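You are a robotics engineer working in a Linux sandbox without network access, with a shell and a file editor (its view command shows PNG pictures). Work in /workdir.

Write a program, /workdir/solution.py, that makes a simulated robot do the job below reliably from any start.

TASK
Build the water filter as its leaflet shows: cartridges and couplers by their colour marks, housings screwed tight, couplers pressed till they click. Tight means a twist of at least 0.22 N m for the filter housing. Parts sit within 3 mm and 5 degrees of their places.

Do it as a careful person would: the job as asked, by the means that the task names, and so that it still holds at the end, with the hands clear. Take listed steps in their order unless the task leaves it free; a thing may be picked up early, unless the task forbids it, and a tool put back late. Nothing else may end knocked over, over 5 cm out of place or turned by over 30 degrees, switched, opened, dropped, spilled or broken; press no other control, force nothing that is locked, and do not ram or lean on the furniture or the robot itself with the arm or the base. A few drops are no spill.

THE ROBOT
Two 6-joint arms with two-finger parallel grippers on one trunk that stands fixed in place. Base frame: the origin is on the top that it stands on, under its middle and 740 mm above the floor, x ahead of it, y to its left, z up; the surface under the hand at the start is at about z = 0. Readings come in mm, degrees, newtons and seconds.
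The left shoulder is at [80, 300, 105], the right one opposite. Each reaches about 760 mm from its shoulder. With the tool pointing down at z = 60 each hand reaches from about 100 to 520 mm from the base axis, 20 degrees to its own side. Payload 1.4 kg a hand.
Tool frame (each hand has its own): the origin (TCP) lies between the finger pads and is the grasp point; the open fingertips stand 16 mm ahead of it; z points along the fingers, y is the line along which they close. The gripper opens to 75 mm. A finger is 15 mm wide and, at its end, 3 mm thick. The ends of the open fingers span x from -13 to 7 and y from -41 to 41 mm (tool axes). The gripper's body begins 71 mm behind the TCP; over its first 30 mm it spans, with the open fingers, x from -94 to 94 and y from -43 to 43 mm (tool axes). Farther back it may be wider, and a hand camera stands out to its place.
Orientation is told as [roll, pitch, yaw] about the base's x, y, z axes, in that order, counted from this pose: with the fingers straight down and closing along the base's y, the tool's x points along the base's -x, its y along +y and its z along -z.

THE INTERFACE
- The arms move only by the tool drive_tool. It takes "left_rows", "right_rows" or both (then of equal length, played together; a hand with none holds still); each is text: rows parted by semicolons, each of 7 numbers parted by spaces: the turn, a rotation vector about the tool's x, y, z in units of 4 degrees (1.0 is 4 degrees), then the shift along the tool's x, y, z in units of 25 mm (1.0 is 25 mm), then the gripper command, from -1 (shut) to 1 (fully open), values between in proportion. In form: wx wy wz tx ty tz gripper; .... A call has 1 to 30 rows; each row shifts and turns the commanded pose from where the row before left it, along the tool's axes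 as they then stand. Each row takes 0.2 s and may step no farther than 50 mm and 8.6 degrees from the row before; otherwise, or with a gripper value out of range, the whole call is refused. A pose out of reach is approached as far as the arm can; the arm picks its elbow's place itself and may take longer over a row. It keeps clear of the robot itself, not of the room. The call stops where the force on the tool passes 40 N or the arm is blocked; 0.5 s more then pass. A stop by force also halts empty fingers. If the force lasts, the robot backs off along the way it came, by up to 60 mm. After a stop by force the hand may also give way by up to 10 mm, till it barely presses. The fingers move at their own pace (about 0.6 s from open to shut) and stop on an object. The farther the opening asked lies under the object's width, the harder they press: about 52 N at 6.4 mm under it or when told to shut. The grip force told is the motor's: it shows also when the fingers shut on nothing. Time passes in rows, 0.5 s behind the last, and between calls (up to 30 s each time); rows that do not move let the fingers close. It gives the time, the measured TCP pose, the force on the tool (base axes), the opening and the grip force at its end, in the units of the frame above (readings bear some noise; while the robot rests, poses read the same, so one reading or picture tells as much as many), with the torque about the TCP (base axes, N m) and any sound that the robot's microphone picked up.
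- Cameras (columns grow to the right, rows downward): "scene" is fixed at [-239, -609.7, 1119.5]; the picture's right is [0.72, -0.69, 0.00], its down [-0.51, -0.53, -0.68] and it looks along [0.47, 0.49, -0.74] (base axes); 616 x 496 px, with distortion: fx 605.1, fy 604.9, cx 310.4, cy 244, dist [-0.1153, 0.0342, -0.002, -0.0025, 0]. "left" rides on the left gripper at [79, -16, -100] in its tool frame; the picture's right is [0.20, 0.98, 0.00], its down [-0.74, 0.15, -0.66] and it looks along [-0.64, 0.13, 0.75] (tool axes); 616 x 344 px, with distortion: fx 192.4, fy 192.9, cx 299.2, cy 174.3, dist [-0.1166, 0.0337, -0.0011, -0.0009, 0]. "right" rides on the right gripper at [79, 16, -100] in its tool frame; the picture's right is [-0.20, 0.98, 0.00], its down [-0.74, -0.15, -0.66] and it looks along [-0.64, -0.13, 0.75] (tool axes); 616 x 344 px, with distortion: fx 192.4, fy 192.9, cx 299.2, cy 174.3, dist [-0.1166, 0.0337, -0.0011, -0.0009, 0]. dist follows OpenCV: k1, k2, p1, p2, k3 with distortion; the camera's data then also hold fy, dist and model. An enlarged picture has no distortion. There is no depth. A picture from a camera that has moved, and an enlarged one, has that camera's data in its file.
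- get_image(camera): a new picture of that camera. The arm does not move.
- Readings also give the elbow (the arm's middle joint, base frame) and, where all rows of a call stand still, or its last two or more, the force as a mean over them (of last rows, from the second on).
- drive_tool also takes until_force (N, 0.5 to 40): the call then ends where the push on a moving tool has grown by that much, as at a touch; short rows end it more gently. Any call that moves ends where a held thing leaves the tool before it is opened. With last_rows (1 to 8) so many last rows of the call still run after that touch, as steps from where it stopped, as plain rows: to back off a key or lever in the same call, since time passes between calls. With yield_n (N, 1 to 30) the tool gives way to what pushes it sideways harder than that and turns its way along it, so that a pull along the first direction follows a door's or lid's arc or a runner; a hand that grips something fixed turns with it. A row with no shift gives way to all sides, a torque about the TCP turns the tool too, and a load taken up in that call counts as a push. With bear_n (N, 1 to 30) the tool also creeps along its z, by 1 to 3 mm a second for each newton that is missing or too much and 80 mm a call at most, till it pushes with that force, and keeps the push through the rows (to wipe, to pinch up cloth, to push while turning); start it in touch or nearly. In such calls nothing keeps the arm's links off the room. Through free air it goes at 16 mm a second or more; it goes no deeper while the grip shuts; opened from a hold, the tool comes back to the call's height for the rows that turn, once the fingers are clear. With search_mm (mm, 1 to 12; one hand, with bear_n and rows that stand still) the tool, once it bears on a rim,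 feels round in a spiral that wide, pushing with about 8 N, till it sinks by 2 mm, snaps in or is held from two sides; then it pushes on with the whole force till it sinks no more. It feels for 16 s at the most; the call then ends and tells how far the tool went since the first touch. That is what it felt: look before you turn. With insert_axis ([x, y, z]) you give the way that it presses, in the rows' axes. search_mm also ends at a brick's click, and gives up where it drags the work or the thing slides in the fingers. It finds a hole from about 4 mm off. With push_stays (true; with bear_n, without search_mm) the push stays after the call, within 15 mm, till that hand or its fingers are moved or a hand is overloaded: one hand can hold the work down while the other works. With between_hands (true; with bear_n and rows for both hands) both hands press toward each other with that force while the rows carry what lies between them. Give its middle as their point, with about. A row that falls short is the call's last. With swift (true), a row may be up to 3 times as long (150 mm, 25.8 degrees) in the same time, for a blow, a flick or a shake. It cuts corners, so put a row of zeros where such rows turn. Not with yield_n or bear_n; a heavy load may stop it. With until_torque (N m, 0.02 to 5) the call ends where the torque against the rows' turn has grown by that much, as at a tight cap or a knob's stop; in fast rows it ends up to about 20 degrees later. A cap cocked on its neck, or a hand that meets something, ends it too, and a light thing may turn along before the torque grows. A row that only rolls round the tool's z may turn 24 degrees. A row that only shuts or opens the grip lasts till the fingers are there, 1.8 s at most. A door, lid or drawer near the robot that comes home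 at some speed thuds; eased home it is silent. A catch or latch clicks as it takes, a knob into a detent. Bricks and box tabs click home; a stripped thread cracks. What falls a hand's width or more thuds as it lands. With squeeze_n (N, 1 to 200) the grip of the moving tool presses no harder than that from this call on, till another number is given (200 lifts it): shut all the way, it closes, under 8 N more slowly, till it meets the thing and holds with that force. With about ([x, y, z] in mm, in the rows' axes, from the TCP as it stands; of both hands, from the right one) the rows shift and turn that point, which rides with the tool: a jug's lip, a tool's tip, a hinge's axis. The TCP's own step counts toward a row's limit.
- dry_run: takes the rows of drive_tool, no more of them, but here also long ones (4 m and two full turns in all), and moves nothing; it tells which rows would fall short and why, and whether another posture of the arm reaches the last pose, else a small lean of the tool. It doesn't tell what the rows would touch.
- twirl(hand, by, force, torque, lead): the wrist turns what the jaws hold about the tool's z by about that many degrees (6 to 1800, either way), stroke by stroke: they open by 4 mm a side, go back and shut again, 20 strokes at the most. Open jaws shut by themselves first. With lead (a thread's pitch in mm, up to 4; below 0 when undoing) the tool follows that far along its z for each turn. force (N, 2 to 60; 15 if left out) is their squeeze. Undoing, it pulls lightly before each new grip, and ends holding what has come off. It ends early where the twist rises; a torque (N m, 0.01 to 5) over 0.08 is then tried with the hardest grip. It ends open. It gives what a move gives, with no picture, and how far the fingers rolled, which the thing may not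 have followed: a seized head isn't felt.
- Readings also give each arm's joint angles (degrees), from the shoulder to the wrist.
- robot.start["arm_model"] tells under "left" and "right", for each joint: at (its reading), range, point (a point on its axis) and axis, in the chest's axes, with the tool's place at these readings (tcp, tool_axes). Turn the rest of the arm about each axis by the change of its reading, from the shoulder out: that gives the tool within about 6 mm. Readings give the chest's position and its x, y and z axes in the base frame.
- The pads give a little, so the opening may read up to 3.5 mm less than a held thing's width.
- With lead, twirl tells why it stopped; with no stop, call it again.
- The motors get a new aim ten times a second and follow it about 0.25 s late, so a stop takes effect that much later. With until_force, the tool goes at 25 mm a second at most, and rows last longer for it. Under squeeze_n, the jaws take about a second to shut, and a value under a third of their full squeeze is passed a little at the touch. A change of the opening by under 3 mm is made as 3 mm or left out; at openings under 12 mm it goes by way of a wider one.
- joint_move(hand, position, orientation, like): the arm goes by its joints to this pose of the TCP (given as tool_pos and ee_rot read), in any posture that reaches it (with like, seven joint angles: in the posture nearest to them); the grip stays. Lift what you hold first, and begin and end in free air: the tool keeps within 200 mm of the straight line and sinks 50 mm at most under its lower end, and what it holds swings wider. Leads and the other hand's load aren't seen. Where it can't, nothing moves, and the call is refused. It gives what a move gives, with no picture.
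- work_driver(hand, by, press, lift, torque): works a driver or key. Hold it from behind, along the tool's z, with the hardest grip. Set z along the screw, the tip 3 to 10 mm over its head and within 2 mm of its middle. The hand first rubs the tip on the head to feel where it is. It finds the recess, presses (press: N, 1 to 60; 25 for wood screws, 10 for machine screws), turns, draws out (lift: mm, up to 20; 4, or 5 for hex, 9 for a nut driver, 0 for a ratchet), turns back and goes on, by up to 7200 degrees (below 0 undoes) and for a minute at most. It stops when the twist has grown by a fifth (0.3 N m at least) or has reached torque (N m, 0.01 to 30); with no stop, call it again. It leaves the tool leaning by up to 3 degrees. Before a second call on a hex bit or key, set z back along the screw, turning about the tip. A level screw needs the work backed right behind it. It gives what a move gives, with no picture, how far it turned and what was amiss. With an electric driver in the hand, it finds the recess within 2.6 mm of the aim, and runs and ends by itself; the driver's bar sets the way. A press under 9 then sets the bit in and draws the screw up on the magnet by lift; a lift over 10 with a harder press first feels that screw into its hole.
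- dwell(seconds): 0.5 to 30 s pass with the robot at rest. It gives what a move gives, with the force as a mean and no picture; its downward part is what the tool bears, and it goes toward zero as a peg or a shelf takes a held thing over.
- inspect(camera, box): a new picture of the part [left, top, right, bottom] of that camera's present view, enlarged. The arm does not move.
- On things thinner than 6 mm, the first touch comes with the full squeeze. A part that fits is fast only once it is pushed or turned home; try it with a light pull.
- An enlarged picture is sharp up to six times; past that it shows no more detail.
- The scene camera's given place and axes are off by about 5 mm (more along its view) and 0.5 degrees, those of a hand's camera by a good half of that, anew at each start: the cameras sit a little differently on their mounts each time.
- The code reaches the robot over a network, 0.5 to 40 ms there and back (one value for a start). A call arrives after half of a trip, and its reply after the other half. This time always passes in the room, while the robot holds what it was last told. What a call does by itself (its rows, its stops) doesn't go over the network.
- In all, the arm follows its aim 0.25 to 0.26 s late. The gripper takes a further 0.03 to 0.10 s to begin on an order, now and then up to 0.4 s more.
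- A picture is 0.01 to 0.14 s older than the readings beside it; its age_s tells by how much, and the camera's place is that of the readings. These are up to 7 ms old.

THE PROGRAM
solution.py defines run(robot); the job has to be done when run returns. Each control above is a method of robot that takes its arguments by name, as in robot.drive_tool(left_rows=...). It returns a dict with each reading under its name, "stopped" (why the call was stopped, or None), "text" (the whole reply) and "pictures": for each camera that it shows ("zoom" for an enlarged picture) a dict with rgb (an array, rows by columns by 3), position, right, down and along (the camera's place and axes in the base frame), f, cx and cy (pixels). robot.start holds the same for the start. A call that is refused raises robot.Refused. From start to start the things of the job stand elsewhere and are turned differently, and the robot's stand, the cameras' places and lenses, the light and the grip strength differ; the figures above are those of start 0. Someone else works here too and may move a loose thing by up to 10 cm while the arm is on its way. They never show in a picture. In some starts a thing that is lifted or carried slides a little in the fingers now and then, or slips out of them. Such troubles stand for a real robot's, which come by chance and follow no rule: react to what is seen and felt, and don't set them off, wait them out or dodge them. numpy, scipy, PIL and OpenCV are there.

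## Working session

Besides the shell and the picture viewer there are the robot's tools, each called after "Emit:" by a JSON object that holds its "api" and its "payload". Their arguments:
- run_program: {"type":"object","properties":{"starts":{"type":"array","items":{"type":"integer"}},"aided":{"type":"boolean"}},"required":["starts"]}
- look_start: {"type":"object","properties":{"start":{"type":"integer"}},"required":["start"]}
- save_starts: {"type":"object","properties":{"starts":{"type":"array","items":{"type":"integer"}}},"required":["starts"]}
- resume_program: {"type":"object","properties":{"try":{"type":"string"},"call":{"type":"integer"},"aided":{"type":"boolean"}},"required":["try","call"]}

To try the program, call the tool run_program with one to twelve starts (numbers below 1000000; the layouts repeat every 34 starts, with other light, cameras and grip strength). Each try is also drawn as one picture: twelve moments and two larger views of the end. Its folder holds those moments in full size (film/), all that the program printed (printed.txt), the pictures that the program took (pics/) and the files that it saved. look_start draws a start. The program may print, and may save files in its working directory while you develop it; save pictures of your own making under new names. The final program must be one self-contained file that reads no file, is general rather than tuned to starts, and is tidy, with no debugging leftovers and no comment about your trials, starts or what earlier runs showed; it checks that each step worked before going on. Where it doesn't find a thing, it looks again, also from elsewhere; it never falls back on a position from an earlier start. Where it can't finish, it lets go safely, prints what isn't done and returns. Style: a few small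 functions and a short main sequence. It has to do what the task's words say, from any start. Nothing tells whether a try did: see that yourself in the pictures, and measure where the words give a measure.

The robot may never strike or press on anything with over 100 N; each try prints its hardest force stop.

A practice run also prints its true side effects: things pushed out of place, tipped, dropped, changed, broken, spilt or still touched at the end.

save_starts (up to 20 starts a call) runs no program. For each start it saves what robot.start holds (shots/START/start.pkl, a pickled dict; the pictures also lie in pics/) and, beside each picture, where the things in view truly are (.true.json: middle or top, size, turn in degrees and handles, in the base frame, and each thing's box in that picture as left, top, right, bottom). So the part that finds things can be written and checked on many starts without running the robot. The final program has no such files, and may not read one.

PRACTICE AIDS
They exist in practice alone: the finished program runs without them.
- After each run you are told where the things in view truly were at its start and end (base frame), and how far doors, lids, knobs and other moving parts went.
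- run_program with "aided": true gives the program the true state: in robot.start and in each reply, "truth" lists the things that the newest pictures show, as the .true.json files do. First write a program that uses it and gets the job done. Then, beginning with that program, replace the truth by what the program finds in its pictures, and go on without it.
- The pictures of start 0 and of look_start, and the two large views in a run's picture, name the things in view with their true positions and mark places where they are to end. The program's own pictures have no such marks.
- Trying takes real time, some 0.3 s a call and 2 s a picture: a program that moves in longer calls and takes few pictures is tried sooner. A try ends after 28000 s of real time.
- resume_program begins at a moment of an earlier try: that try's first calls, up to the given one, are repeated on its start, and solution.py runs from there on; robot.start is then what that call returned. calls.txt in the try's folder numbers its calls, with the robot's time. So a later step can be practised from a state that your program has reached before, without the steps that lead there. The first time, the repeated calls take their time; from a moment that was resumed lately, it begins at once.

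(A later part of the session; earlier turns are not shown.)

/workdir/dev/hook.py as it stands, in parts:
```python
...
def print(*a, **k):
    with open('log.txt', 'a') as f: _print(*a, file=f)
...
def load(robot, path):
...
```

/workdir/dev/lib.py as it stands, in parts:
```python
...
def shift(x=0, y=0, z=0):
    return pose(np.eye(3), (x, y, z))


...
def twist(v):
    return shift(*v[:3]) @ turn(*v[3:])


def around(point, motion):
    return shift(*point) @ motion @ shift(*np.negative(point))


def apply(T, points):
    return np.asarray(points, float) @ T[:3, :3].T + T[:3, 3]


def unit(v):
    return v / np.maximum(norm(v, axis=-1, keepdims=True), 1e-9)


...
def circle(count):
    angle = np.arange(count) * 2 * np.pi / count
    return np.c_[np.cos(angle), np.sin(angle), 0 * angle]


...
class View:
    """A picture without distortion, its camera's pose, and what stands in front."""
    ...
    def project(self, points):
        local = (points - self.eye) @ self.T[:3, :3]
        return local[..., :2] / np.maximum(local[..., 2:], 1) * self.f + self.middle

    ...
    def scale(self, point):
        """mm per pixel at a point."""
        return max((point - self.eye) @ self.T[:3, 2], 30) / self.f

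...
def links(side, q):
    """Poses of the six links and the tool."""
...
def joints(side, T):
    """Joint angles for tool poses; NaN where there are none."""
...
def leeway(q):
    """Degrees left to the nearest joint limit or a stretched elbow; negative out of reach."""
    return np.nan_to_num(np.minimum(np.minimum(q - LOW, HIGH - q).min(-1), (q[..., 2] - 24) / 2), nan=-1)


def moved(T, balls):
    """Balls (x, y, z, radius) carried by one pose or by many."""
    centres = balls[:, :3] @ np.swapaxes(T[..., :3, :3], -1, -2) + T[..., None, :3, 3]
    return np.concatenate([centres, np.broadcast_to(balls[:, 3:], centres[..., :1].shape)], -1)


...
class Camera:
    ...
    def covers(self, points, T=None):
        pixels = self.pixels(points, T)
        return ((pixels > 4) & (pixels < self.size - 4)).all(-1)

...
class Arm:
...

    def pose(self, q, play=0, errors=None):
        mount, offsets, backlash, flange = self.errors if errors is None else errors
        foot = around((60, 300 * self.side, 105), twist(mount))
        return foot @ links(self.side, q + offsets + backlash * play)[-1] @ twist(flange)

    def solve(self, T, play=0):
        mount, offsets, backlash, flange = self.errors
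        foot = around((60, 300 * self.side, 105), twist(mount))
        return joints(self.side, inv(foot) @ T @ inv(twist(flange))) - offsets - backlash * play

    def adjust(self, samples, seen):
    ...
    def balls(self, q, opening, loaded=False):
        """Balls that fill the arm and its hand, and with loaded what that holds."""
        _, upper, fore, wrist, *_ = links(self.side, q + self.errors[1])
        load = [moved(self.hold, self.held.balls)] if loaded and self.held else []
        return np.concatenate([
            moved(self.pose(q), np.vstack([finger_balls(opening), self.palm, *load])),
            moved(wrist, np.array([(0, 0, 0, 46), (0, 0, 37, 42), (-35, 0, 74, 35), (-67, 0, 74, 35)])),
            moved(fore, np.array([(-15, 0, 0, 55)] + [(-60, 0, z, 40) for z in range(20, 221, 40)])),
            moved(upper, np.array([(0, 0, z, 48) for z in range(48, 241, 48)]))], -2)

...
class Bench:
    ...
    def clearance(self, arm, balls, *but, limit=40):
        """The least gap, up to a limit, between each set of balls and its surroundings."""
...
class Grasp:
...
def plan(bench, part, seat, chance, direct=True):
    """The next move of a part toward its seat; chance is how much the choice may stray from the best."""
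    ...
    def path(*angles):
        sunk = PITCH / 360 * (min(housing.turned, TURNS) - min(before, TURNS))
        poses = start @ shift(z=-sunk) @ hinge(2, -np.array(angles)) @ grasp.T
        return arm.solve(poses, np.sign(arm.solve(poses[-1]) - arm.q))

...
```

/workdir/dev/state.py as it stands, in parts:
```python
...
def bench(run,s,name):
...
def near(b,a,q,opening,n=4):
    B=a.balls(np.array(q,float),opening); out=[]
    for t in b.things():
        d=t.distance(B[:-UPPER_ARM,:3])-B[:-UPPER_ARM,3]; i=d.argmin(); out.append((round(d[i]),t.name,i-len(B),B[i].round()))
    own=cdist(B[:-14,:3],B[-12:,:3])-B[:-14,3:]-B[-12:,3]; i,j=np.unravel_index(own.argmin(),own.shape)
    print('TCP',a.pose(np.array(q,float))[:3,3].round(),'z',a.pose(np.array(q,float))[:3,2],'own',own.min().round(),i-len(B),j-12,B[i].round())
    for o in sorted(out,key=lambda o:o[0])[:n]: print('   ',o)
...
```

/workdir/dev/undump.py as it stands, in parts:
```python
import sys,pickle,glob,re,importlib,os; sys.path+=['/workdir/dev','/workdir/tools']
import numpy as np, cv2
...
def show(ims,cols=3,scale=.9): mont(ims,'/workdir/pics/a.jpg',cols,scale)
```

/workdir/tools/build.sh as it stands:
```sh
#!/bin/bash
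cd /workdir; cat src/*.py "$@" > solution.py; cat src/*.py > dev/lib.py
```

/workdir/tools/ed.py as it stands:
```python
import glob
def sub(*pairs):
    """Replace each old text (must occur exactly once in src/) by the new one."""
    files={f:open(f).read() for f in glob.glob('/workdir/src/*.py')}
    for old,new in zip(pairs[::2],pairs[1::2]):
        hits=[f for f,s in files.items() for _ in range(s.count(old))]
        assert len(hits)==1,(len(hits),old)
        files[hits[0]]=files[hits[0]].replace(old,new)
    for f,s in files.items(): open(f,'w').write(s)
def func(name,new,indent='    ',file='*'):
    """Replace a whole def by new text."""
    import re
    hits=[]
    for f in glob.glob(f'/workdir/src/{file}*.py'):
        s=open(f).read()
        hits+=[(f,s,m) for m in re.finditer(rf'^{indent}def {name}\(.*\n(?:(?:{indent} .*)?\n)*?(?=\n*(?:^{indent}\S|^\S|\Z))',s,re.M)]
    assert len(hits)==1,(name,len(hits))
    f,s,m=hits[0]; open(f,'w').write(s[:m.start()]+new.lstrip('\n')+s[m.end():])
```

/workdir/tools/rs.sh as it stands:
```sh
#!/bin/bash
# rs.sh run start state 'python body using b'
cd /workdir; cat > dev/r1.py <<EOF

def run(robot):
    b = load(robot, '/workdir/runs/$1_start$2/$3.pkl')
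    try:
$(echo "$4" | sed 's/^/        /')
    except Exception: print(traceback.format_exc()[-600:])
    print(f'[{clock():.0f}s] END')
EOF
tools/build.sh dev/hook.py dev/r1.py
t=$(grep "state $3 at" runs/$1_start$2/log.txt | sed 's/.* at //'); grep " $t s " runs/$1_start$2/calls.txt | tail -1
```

```bash
cd /workdir && cat runs/055_start75/log.txt | sed -E 's/\[ +/[/g; s/  +/ /g' | cut -c1-220 | tail -36
```

```text
 send 7 t 1795.3 p [292.4 -154.7 47. ] q [16.9 20.2 105.3 64.4 67.7 21.3] lead [0.1 1. 0.8 -0.8 -0.9 0.6] F [1.6, -0.7, 3.6] right joints allow a turn about the tool's z of: [100.0, -150.0]
 send 2 t 1796.3 p [292.7 -155.2 47.3] q [16.8 20.2 105.2 64.5 67.7 21.3] lead [0.1 -0.1 -0. -0.1 -0.1 -0. ] F [-1.2, -0.5, -0.3] right joints allow a turn about the tool's z of: [100.0, -150.0]
 settle 22.8 0 miss [-0.9 1.5 -1.3 0.1 0.3 -0.1]
 f5 blue coupler n1 s0.60 at [272.4 -145.5 19. ] moved [0.6 -1. -0.8] lean 91.1
 send 5 t 1798.9 p [292.4 -152.7 36.6] q [17. 22.1 105.7 63.1 67. 20.7] lead [0.6 2.9 1.1 -2. -1.1 -1. ] F [-3.8, -3.9, 9.8] right joints allow a turn about the tool's z of: [100.0, -140.0]
 send 2 t 1799.9 p [292.1 -153.1 37.8] q [17. 22.1 105.5 63.5 67. 20.6] lead [0.1 -0. 0.1 -0.5 -0. 0.1] F [-3.1, -1.9, 0.1] right joints allow a turn about the tool's z of: [100.0, -140.0]
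 send 7 t 1801.8 p [292.6 -151.9 38.8] q [16.8 22.6 105.1 64. 66.2 20.6] lead [0.2 1.5 0.4 -1.5 0.3 -0.1] F [-6.0, -2.8, 4.6] right joints allow a turn about the tool's z of: [100.0, -140.0]
 nudge [0. 2.09 -0. -0.93 -0.36 0. ] did [-0.19 0.53 -0.45 0.5 -0.74 0.02]
 send 7 t 1803.8 p [292.6 -151.7 40.7] q [16.2 23.2 104.5 65. 65. 19.3] lead [0.5 2.1 0.5 -2.3 1.3 0.9] F [-1.7, -2.6, 7.6] right joints allow a turn about the tool's z of: [100.0, -140.0]
 nudge [0. 2.21 0. -0.81 0. -0.33] did [-0.54 0.66 -0.61 0.93 -1.23 -1.31]
 send 7 t 1805.7 p [292. -152.5 41.7] q [16.2 23.9 103.5 66.2 65.3 19.3] lead [1.2 2.2 0.9 -3.7 2.3 0.9] F [-2.0, -4.2, 9.6] right joints allow a turn about the tool's z of: [100.0, -140.0]
 nudge [1.25 1.66 0. -1.33 2.55 0.6 ] did [0.02 0.63 -0.94 1.27 0.29 -0.03]
 send 7 t 1807.6 p [292.2 -155. 41.6] q [17.1 24.2 102.3 67.5 67.8 19.3] lead [1. 2.5 1.1 -4. 0.9 0.4] F [-3.2, -5.2, 10.3] right joints allow a turn about the tool's z of: [100.0, -140.0]
 nudge [1.41 1.73 -0. -1.71 2.42 0. ] did [0.84 0.37 -1.19 1.22 2.5 0.02]
 send 7 t 1809.5 p [292.9 -153.5 38.8] q [16.7 23.2 104.3 64.9 66.7 19.6] lead [0.8 2.2 1. -3.2 1.3 1.4] F [-1.4, -3.7, 10.1] right joints allow a turn about the tool's z of: [100.0, -140.0]
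 nudge [0. 0. 2.96 -4.67 -0.79 1.2 ] did [-0.37 -1.06 1.92 -2.58 -1.11 0.25]
 settle 10.3 5 miss [0. -1.5 10.9 0.8 0.3 0.6]
 send 5 t 1811.1 p [292.9 -153.5 38.8] q [16.7 23.2 104.3 64.9 66.7 19.6] lead [0.8 2.2 1. -3.2 1.3 1.4] F [-2.3, -4.6, 10.0] right joints allow a turn about the tool's z of: [100.0, -140.0]
 send 5 t 1812.6 p [292.9 -153.5 38.8] q [16.7 23.2 104.3 64.9 66.7 19.6] lead [0.8 2.2 1. -3.2 1.3 1.4] F [-1.8, -4.1, 9.9] right joints allow a turn about the tool's z of: [100.0, -140.0]
base 6.1 -36
board 10.5 -68
fittings 21.9 -52
leaflet 128.8 -13
stand 141.0 -17
black ring 127.2 -37
black ring 209.2 -33
black ring 48.6 -36
white cartridge 213.2 -30
black cartridge 128.3 -33
orange cartridge 43.3 -33
white housing 203.7 -30
white housing 33.4 -33
white housing 118.8 -33
red coupler 297.5 -52
 f6 snap 
[1813s] END
```

```bash
cd /workdir && ls runs/055_start75/film | tail -2; python3 - <<'EOF'
import cv2,glob
a=cv2.imread('/workdir/runs/055_start75/f006.jpg'); f=cv2.imread(sorted(glob.glob('/workdir/runs/055_start75/film/*'))[-1]); print(a.shape,f.shape)
import numpy as np
h=max(a.shape[0],f.shape[0]); pad=lambda m: cv2.copyMakeBorder(m,0,h-m.shape[0],0,0,0)
cv2.imwrite('/workdir/pics/a.jpg',np.hstack([pad(a),pad(f)]))
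EOF
```

```text
10_1813s.png
11_1813s.png
(500, 616, 3) (400, 640, 3)
```

View /workdir/pics/a.jpg

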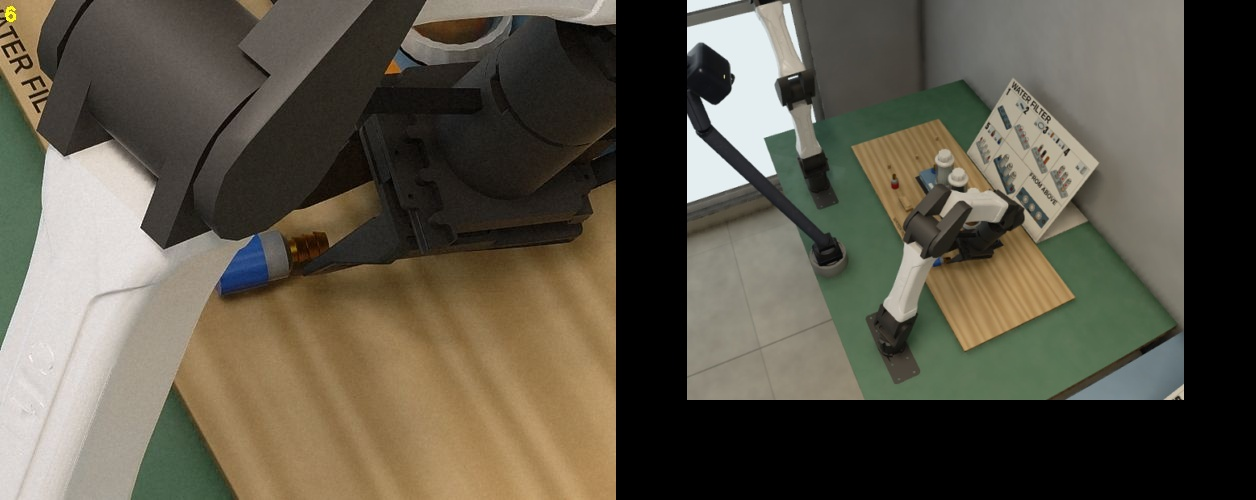

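```bash
cd /workdir/dev && cat > t1.py <<'EOF'
from state import *
b=bench('053',98,'s11'); a=b.arms[0]
near(b,a,[36.1,10.65,113.82,61.29,82.15,31.4],29)
near(b,a,[35.82,18.81,117.48,61.16,80.99,30.51],29)
b=bench('051',64,'s11'); a=b.arms[0]
part=[p for p in b.parts if p.name=='red coupler'][0]
m=plan(b,part,b.base.T@shift(148,0,5),0); q=m.arm.solve(m.start@m.grasp.T); print(m.cost,q); near(b,m.arm,q,29)
EOF
python3 t1.py; sed -n '/^\[1636s.*find_base/,/sits red coupler True/p' ../runs/053_start98/log.txt | grep -E "carry|settle" | head -8 | cut -c1-150
```

```text
TCP [242. 133.  45.] z [-0.18 -0.05 -0.98] own -61.0 -16 -6 [308. 121. 270.  46.]
    (9, 'red coupler', np.int64(-52), array([237., 148.,  31.,   2.]))
    (13, 'white housing', np.int64(-13), array([353.,  89., 187.,  35.]))
    (18, 'fittings', np.int64(-46), array([263., 147.,  45.,   4.]))
    (19, 'board', np.int64(-51), array([244., 147.,  30.,   2.]))
TCP [216. 150.   8.] z [-0.35  0.05 -0.93] own -61.0 -16 -6 [318. 116. 214.  46.]
    (-7, 'board', np.int64(-63), array([234., 132.,   6.,   4.]))
    (-4, 'red coupler', np.int64(-65), array([213., 133.,  13.,   4.]))
    (2, 'fittings', np.int64(-54), array([283., 122.,  37.,  12.]))
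    (3, 'white housing', np.int64(-13), array([349.,  93., 122.,  35.]))
10.12712687326704 [ 39.76   4.71 123.69  53.7   87.76  36.63]
TCP [214. 139.  26.] z [-0.08  0.   -1.  ] own -61.0 -16 -6 [270. 127. 259.  46.]
    (0, 'board', np.int64(-51), array([217., 154.,  11.,   2.]))
    (7, 'red coupler', np.int64(-69), array([208., 124.,  12.,   2.]))
    (16, 'fittings', np.int64(-60), array([240., 119.,  40.,   6.]))
    (32, 'white housing', np.int64(-13), array([317.,  88., 181.,  35.]))
[1636s cpu130] carry red coupler at [209. 144.  14.] up=False right h45 tilt -96.24843408731742 cost 12.5 -> table [ 305. -219.   21.] up=False
     settle 22.1 2 miss [ 0.1 -0.1 -0.3  0.3  0.7  0.2]
     settle 10.2 1 miss [-1.1  0.9  1.7  0.4 -0.2 -0.4]
     settle 9.1 1 miss [ 0.6 -0.5  2.7  0.1 -0.8  1.4]
[1692s cpu131] carry red coupler at [ 302. -244.   19.] up=False right h49 tilt 58.078124880854105 cost 3.3 seat
     settle 22.6 0 miss [-1.5  0.2 -3.8  0.1  0.5 -0.4]
     settle 10.4 2 miss [-0.7  1.1  0.8  0.4  0.3 -0.1]
     settle 4.0 3 miss [0.3 0.3 0.8 0.  0.5 0.2]
```

```bash
cd /workdir && tools/rs.sh 053 98 s11 '
b.refresh()
part = [p for p in b.parts if p.name == "red coupler"][0]
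m = plan(b, part, b.base.T @ shift(148, 0, 5), 0)
a = m.arm
print(m.cost, a.name, m.grasp.tilt)
b.make_way(a); a.width = m.grasp.opening; part.T = m.start
b.travel(a, a.solve(backed(m.start @ m.grasp.T, 60)))
b.confirm(part, a)
for d in (40, 30, 20, 12):
    a.glide(backed(part.T @ m.grasp.T, d), give=20); state(a, str(d)); print(gap(backed(part.T @ m.grasp.T, d), a.T), a.q)
B = a.balls(a.q, a.width)
for t in b.things(part): 
    d = t.distance(B[:-UPPER_ARM,:3]) - B[:-UPPER_ARM,3]
    if d.min() < 30: print(t.name, d.min().round(1), d.argmin()-len(B))
for k, mar in enumerate((110, 220)):
    v = b.look(B[-14:-13,:3], mar); pickle.dump((v.rgb, v.f, v.middle, v.T, B), open(f"w{k}.pkl", "wb"))
'
```

```text
947 1593.8 s drive_tool
```

Emit:
{"api": "resume_program", "payload": {"try": "053_start98", "call": 947}}

```text
start 98: the program ran to its end; ended at 1608 s after 11 calls; force stops 0; side effects: filter housing0 is still touched; picture: runs/056_start98/film.png
truly, at the start (base frame, mm): filter base middle [404.0, 10.0, 38.0], turned -90.0 degrees; seal ring middle [274.0, 95.0, 23.0], turned -90.0 degrees; sediment cartridge middle [389.0, 265.0, 57.0], turned -91.0 degrees; seal ring middle [274.0, 10.0, 23.0], turned -90.0 degrees; carbon cartridge middle [506.0, 292.0, 57.0], turned 44.0 degrees; seal ring middle [274.0, -75.0, 23.0], turned -90.0 degrees; resin cartridge middle [214.0, 211.0, 57.0], turned 95.0 degrees; filter housing middle [549.0, -268.0, 36.0], turned -102.0 degrees; filter housing middle [403.0, -374.0, 38.0], turned -99.0 degrees; filter housing middle [332.0, -261.0, 38.0], turned 10.0 degrees; inlet coupler middle [237.0, -169.0, 21.0], turned 99.0 degrees; outlet coupler middle [198.0, 139.0, 14.0], turned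 -157.0 degrees; water filter board middle [379.0, 10.0, 12.0], turned -90.0 degrees; water filter leaflet middle [649.0, 10.0, 133.0], turned -90.0 degrees
truly, at the end (base frame, mm): filter base middle [404.0, 10.0, 38.0], turned -90.0 degrees; seal ring middle [405.0, 9.0, 42.0], turned 60.0 degrees; sediment cartridge middle [403.0, 95.0, 89.0], turned -121.0 degrees; seal ring middle [405.0, 94.0, 42.0], turned 57.0 degrees; carbon cartridge middle [403.0, 10.0, 89.0], turned -46.0 degrees; resin cartridge middle [403.0, -75.0, 89.0], turned 51.0 degrees; filter housing middle [404.0, 95.0, 108.0], turned 146.0 degrees; filter housing middle [404.0, 10.0, 108.0], turned -140.0 degrees; filter housing middle [404.0, -75.0, 108.0], turned -87.0 degrees; outlet coupler middle [197.0, 136.0, 14.0], turned -107.0 degrees; water filter board middle [379.0, 10.0, 12.0], turned -90.0 degrees; water filter leaflet middle [649.0, 10.0, 133.0], turned -90.0 degrees
```

```bash
cd /workdir/dev && cat ../runs/056_start98/log.txt | sed -E 's/\[ +/[/g; s/  +/ /g' | cut -c1-200 | tail -16; cat > t2.py <<'EOF'
from state import *
ims=[]
for k in (0,1):
    rgb,f,mid,T,B=pickle.load(open(f'/workdir/runs/056_start98/w{k}.pkl','rb')); v=View(rgb,f,mid,T)
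    im=np.ascontiguousarray(np.clip(rgb*1.4,0,255).astype('u1'))
    for i,b in enumerate(B[34:]):
        p=v.project(b[:3]); cv2.circle(im,(int(p[0]),int(p[1])),int(b[3]/v.scale(b[:3])),(0,255,0) if 19<=i<23 else (255,255,0),1)
    ims.append(im)
show(ims,2,1.0)
EOF
python3 t2.py
```

```text
 f1 red coupler n1 s0.57 at [208.2 143.9 16. ] moved [-0.3 -0.3 2.2] lean 84.5
6.87925648049589 left 70.0
 f2 red coupler n1 s0.63 at [206.5 144.9 15.5] moved [-1.9 0.7 1.7] lean 84.3
 40 t=1604.1 p [231.1 142.7 66.8] F [5.8, -2.8, 0.1] M [-0.04, 0.16, -0.05] open 28.9 0.2 lead [0.43 -1.29 1.09 -1.03 0.83 0.73]
[0.5 0.18 -0.2 0.15 -0.17 0.21] [36.57 10.84 109.91 70.43 83.5 31.98]
 30 t=1605.4 p [230.3 142.3 59.2] F [2.2, -0.2, 5.7] M [0.19, 0.07, 0.06] open 28.9 0.0 lead [0.58 0.85 1.86 -1.91 -1.03 -0.82]
[0.72 -0.36 2.16 0.1 0.39 0.13] [36.58 11.63 110.91 69.01 82.97 31.74]
 20 t=1606.7 p [234.1 139.9 52.2] F [0.8, 1.1, 7.9] M [0.01, 0.14, -0.08] open 28.9 0.0 lead [0.63 2.05 2. -1.04 0.85 0.66]
[5.56 -2.84 5.13 -0.87 -1.56 0.41] [36.64 11.05 112.47 65.84 83.44 32.25]
 12 t=1608.0 p [236.2 137.2 47.4] F [1.3, 1.5, 9.1] M [0.13, 0.0, 0.06] open 28.9 0.1 lead [0.65 3.07 2.07 -0.39 -1.03 -0.59]
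[8.53 -5.6 8.27 -2.28 -2.75 -0.07] [36.71 10.58 113.69 63.35 82.91 31.72]
board 21.6 -51
fittings 21.0 -46
white housing 17.0 -13
[1608s] END
```

View /workdir/pics/a.jpg

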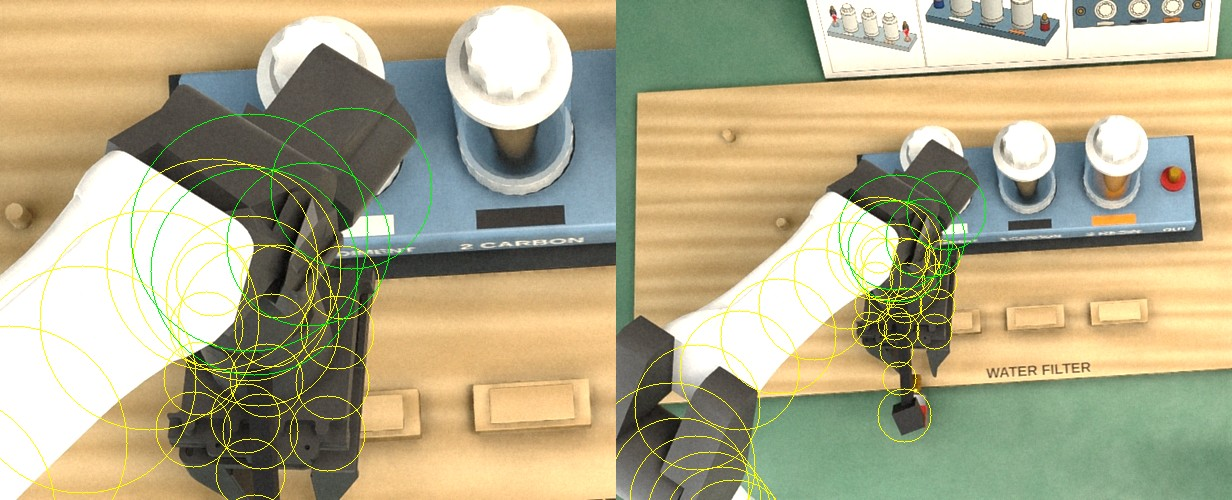

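```bash
cd /workdir && cat > dev/t3.py <<'EOF'
from state import *
b=bench('053',98,'s11'); a=b.arms[0]; eye=(b.scene.fix@b.scene.T)[:3,3]; print(eye)
rng=np.random.default_rng(0)
q=rng.uniform((-60,-20,30,-80,60,-60),(90,60,130,80,120,60),(40000,6))
L=links(1,q+a.errors[1]); W=L[3]; d=unit(eye-W[:,:3,3]); loc=np.einsum('nij,ni->nj',W[:,:3,:3],d)
B=a.balls(q,75); ok=(B[:,:-5]@(0,0,1,-1)).min(1)>215
ok&=b.scene.covers(W[:,:3,3]+(0,0,0))&b.scene.covers(apply(np.eye(4),W[:,:3,3])+(70,0,70))&b.scene.covers(W[:,:3,3]+(0,90,70))
idx=np.flatnonzero(ok); idx=idx[b.clearance(a,B[idx],limit=50)>=50]
for w in np.vstack([np.eye(3),-np.eye(3)]):
    i=idx[(loc[idx]@w).argmax()]; print(w,(loc[i]@w).round(2),q[i].round().tolist(),W[i,:3,3].round())
EOF
cd dev && python3 t3.py
```

```text
[  61.      2.01 1057.48]
[1. 0. 0.] 0.58 [75.0, 3.0, 48.0, -79.0, 86.0, -7.0] [113. 113. 565.]
[0. 1. 0.] -0.03 [86.0, -19.0, 96.0, -75.0, 92.0, -36.0] [ 71. 137. 463.]
[0. 0. 1.] 0.99 [80.0, -8.0, 91.0, -75.0, 108.0, 27.0] [100.  79. 451.]
[-1. -0. -0.] 1.0 [79.0, 29.0, 53.0, -1.0, 117.0, 0.0] [136. -78. 423.]
[-0. -1. -0.] 0.42 [33.0, 18.0, 40.0, -59.0, 107.0, 58.0] [296. 148. 534.]
[-0. -0. -1.] 0.94 [53.0, 29.0, 46.0, 78.0, 63.0, 49.0] [287.   3. 451.]
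```

```bash
cd /workdir && cat > /tmp/e3.py <<'EOF'
import sys,re; sys.path.insert(0,'/workdir/tools')
from ed import *
sub("""    def pose(self, q, play=0, errors=None):
        mount, offsets, backlash, flange = self.errors if errors is None else errors
        foot = around((60, 300 * self.side, 105), twist(mount))
        return foot @ links(self.side, q + offsets + backlash * play)[-1] @ twist(flange)

    def solve(self, T, play=0):
        mount, offsets, backlash, flange = self.errors
        foot = around((60, 300 * self.side, 105), twist(mount))
        return joints(self.side, inv(foot) @ T @ inv(twist(flange))) - offsets - backlash * play
""","""    def foot(self, error):
        return around((60, 300 * self.side, 105), twist(error))

    def pose(self, q, play=0, errors=None):
        mount, offsets, backlash, flange = self.errors if errors is None else errors
        return self.foot(mount) @ links(self.side, q + offsets + backlash * play)[-1] @ twist(flange)

    def solve(self, T, play=0):
        mount, offsets, backlash, flange = self.errors
        return joints(self.side, inv(self.foot(mount)) @ T @ inv(twist(flange))) - offsets - backlash * play
""",
"        _, upper, fore, wrist, *_ = links(self.side, q + self.errors[1])\n",
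"        upper, fore, wrist = self.foot(self.errors[0]) @ np.array(links(self.side, q + self.errors[1])[1:4])\n")
EOF
python3 /tmp/e3.py && tools/build.sh dev/hook.py && cat > dev/t3.py <<'EOF'
from state import *
b=bench('053',98,'s11'); a,r=b.arms; print(a.errors)
rng=np.random.default_rng(0)
# left wrist in the middle, right camera round it
out=[]
qs=rng.uniform((-60,-30,20,-80,20,-110),(100,70,140,80,160,110),(200000,6)); E=r.pose(qs)@r.mount
for ql in ([35,10,80,40,90,0],[60,10,70,70,90,0],[20,10,75,-20,90,0]):
    ql=np.array(ql,float); a.q=ql; W=(a.foot(a.errors[0])@links(1,ql+a.errors[1])[3]); c=apply(W,(-20,0,40))
    print(ql,c.round(),b.clearance(None,a.balls(ql[None],75),limit=100))
    d=E[:,:3,3]-c; dist=norm(d,axis=1); loc=unit(d)@W[:3,:3]
    cam=moved(inv(E),np.r_[c,0][None])[:,0,:3]
    ok=(dist<480)&(dist>330)&(cam[:,2]>0)&(abs(cam[:,0]/cam[:,2])<.6)&(cam[:,1]/cam[:,2]<-.1)&(cam[:,1]/cam[:,2]>-.45)&(leeway(qs)>8)
    idx=np.flatnonzero(ok); B=r.balls(qs[idx],75); idx=idx[(b.clearance(r,B,limit=90)>=90)]
    for w in np.vstack([np.eye(3),-np.eye(3)]):
        i=idx[(loc[idx]@w).argmax()]
        if loc[i]@w>.85: print('  ',w,loc[i].round(2),qs[i].round().tolist()); out.append((ql.tolist(),qs[i].round().tolist()))
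print(out)
EOF
cd dev && python3 t3.py
```

```text
[[17.36  8.3  -1.68  0.08 -0.93  0.13]
 [-0.28  0.53  0.64  1.01 -1.17 -1.4 ]
 [-0.11  0.03 -0.06 -0.02 -0.09 -0.04]
 [-0.52  0.34 -1.29 -0.07 -0.24  0.57]]
[35. 10. 80. 40. 90.  0.] [367. 105. 410.] [45.13]
   [-0. -1. -0.] [-0.03 -1.    0.01] [67.0, -25.0, 62.0, 79.0, 109.0, -23.0]
[60. 10. 70. 70. 90.  0.] [243.  17. 436.] [93.71]
   [-0. -1. -0.] [-0.33 -0.87 -0.36] [63.0, -30.0, 47.0, 72.0, 100.0, 88.0]
[ 20.  10.  75. -20.  90.   0.] [390. 195. 478.] [93.93]
   [-0. -1. -0.] [-0.01 -1.    0.02] [41.0, -15.0, 48.0, 68.0, 88.0, -53.0]
[([35.0, 10.0, 80.0, 40.0, 90.0, 0.0], [67.0, -25.0, 62.0, 79.0, 109.0, -23.0]), ([60.0, 10.0, 70.0, 70.0, 90.0, 0.0], [63.0, -30.0, 47.0, 72.0, 100.0, 88.0]), ([20.0, 10.0, 75.0, -20.0, 90.0, 0.0], [41.0, -15.0, 48.0, 68.0, 88.0, -53.0])]
```

```bash
cd /workdir; ls; wc -l src/*.py; diff -r src src_053; cat tools/build.sh
```

```text
dev
old
pics
runs
shots
solution.py
src
src_053
src_old2
src_old3
src_old4
start0
tools
  236 src/1_geometry.py
   86 src/2_things.py
  223 src/3_vision.py
  345 src/4_arm.py
  300 src/5_bench.py
  224 src/6_plan.py
  253 src/7_moves.py
  143 src/8_job.py
 1810 total
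diff -r src/4_arm.py src_053/4_arm.py
143,145d142
<     def foot(self, error):
<         return around((60, 300 * self.side, 105), twist(error))
< 
148c145,146
<         return self.foot(mount) @ links(self.side, q + offsets + backlash * play)[-1] @ twist(flange)
---
>         foot = around((60, 300 * self.side, 105), twist(mount))
>         return foot @ links(self.side, q + offsets + backlash * play)[-1] @ twist(flange)
152c150,151
<         return joints(self.side, inv(self.foot(mount)) @ T @ inv(twist(flange))) - offsets - backlash * play
---
>         foot = around((60, 300 * self.side, 105), twist(mount))
>         return joints(self.side, inv(foot) @ T @ inv(twist(flange))) - offsets - backlash * play
176c175
<         upper, fore, wrist = self.foot(self.errors[0]) @ np.array(links(self.side, q + self.errors[1])[1:4])
---
>         _, upper, fore, wrist, *_ = links(self.side, q + self.errors[1])
#!/bin/bash
cd /workdir; cat src/*.py "$@" > solution.py; cat src/*.py > dev/lib.py
```

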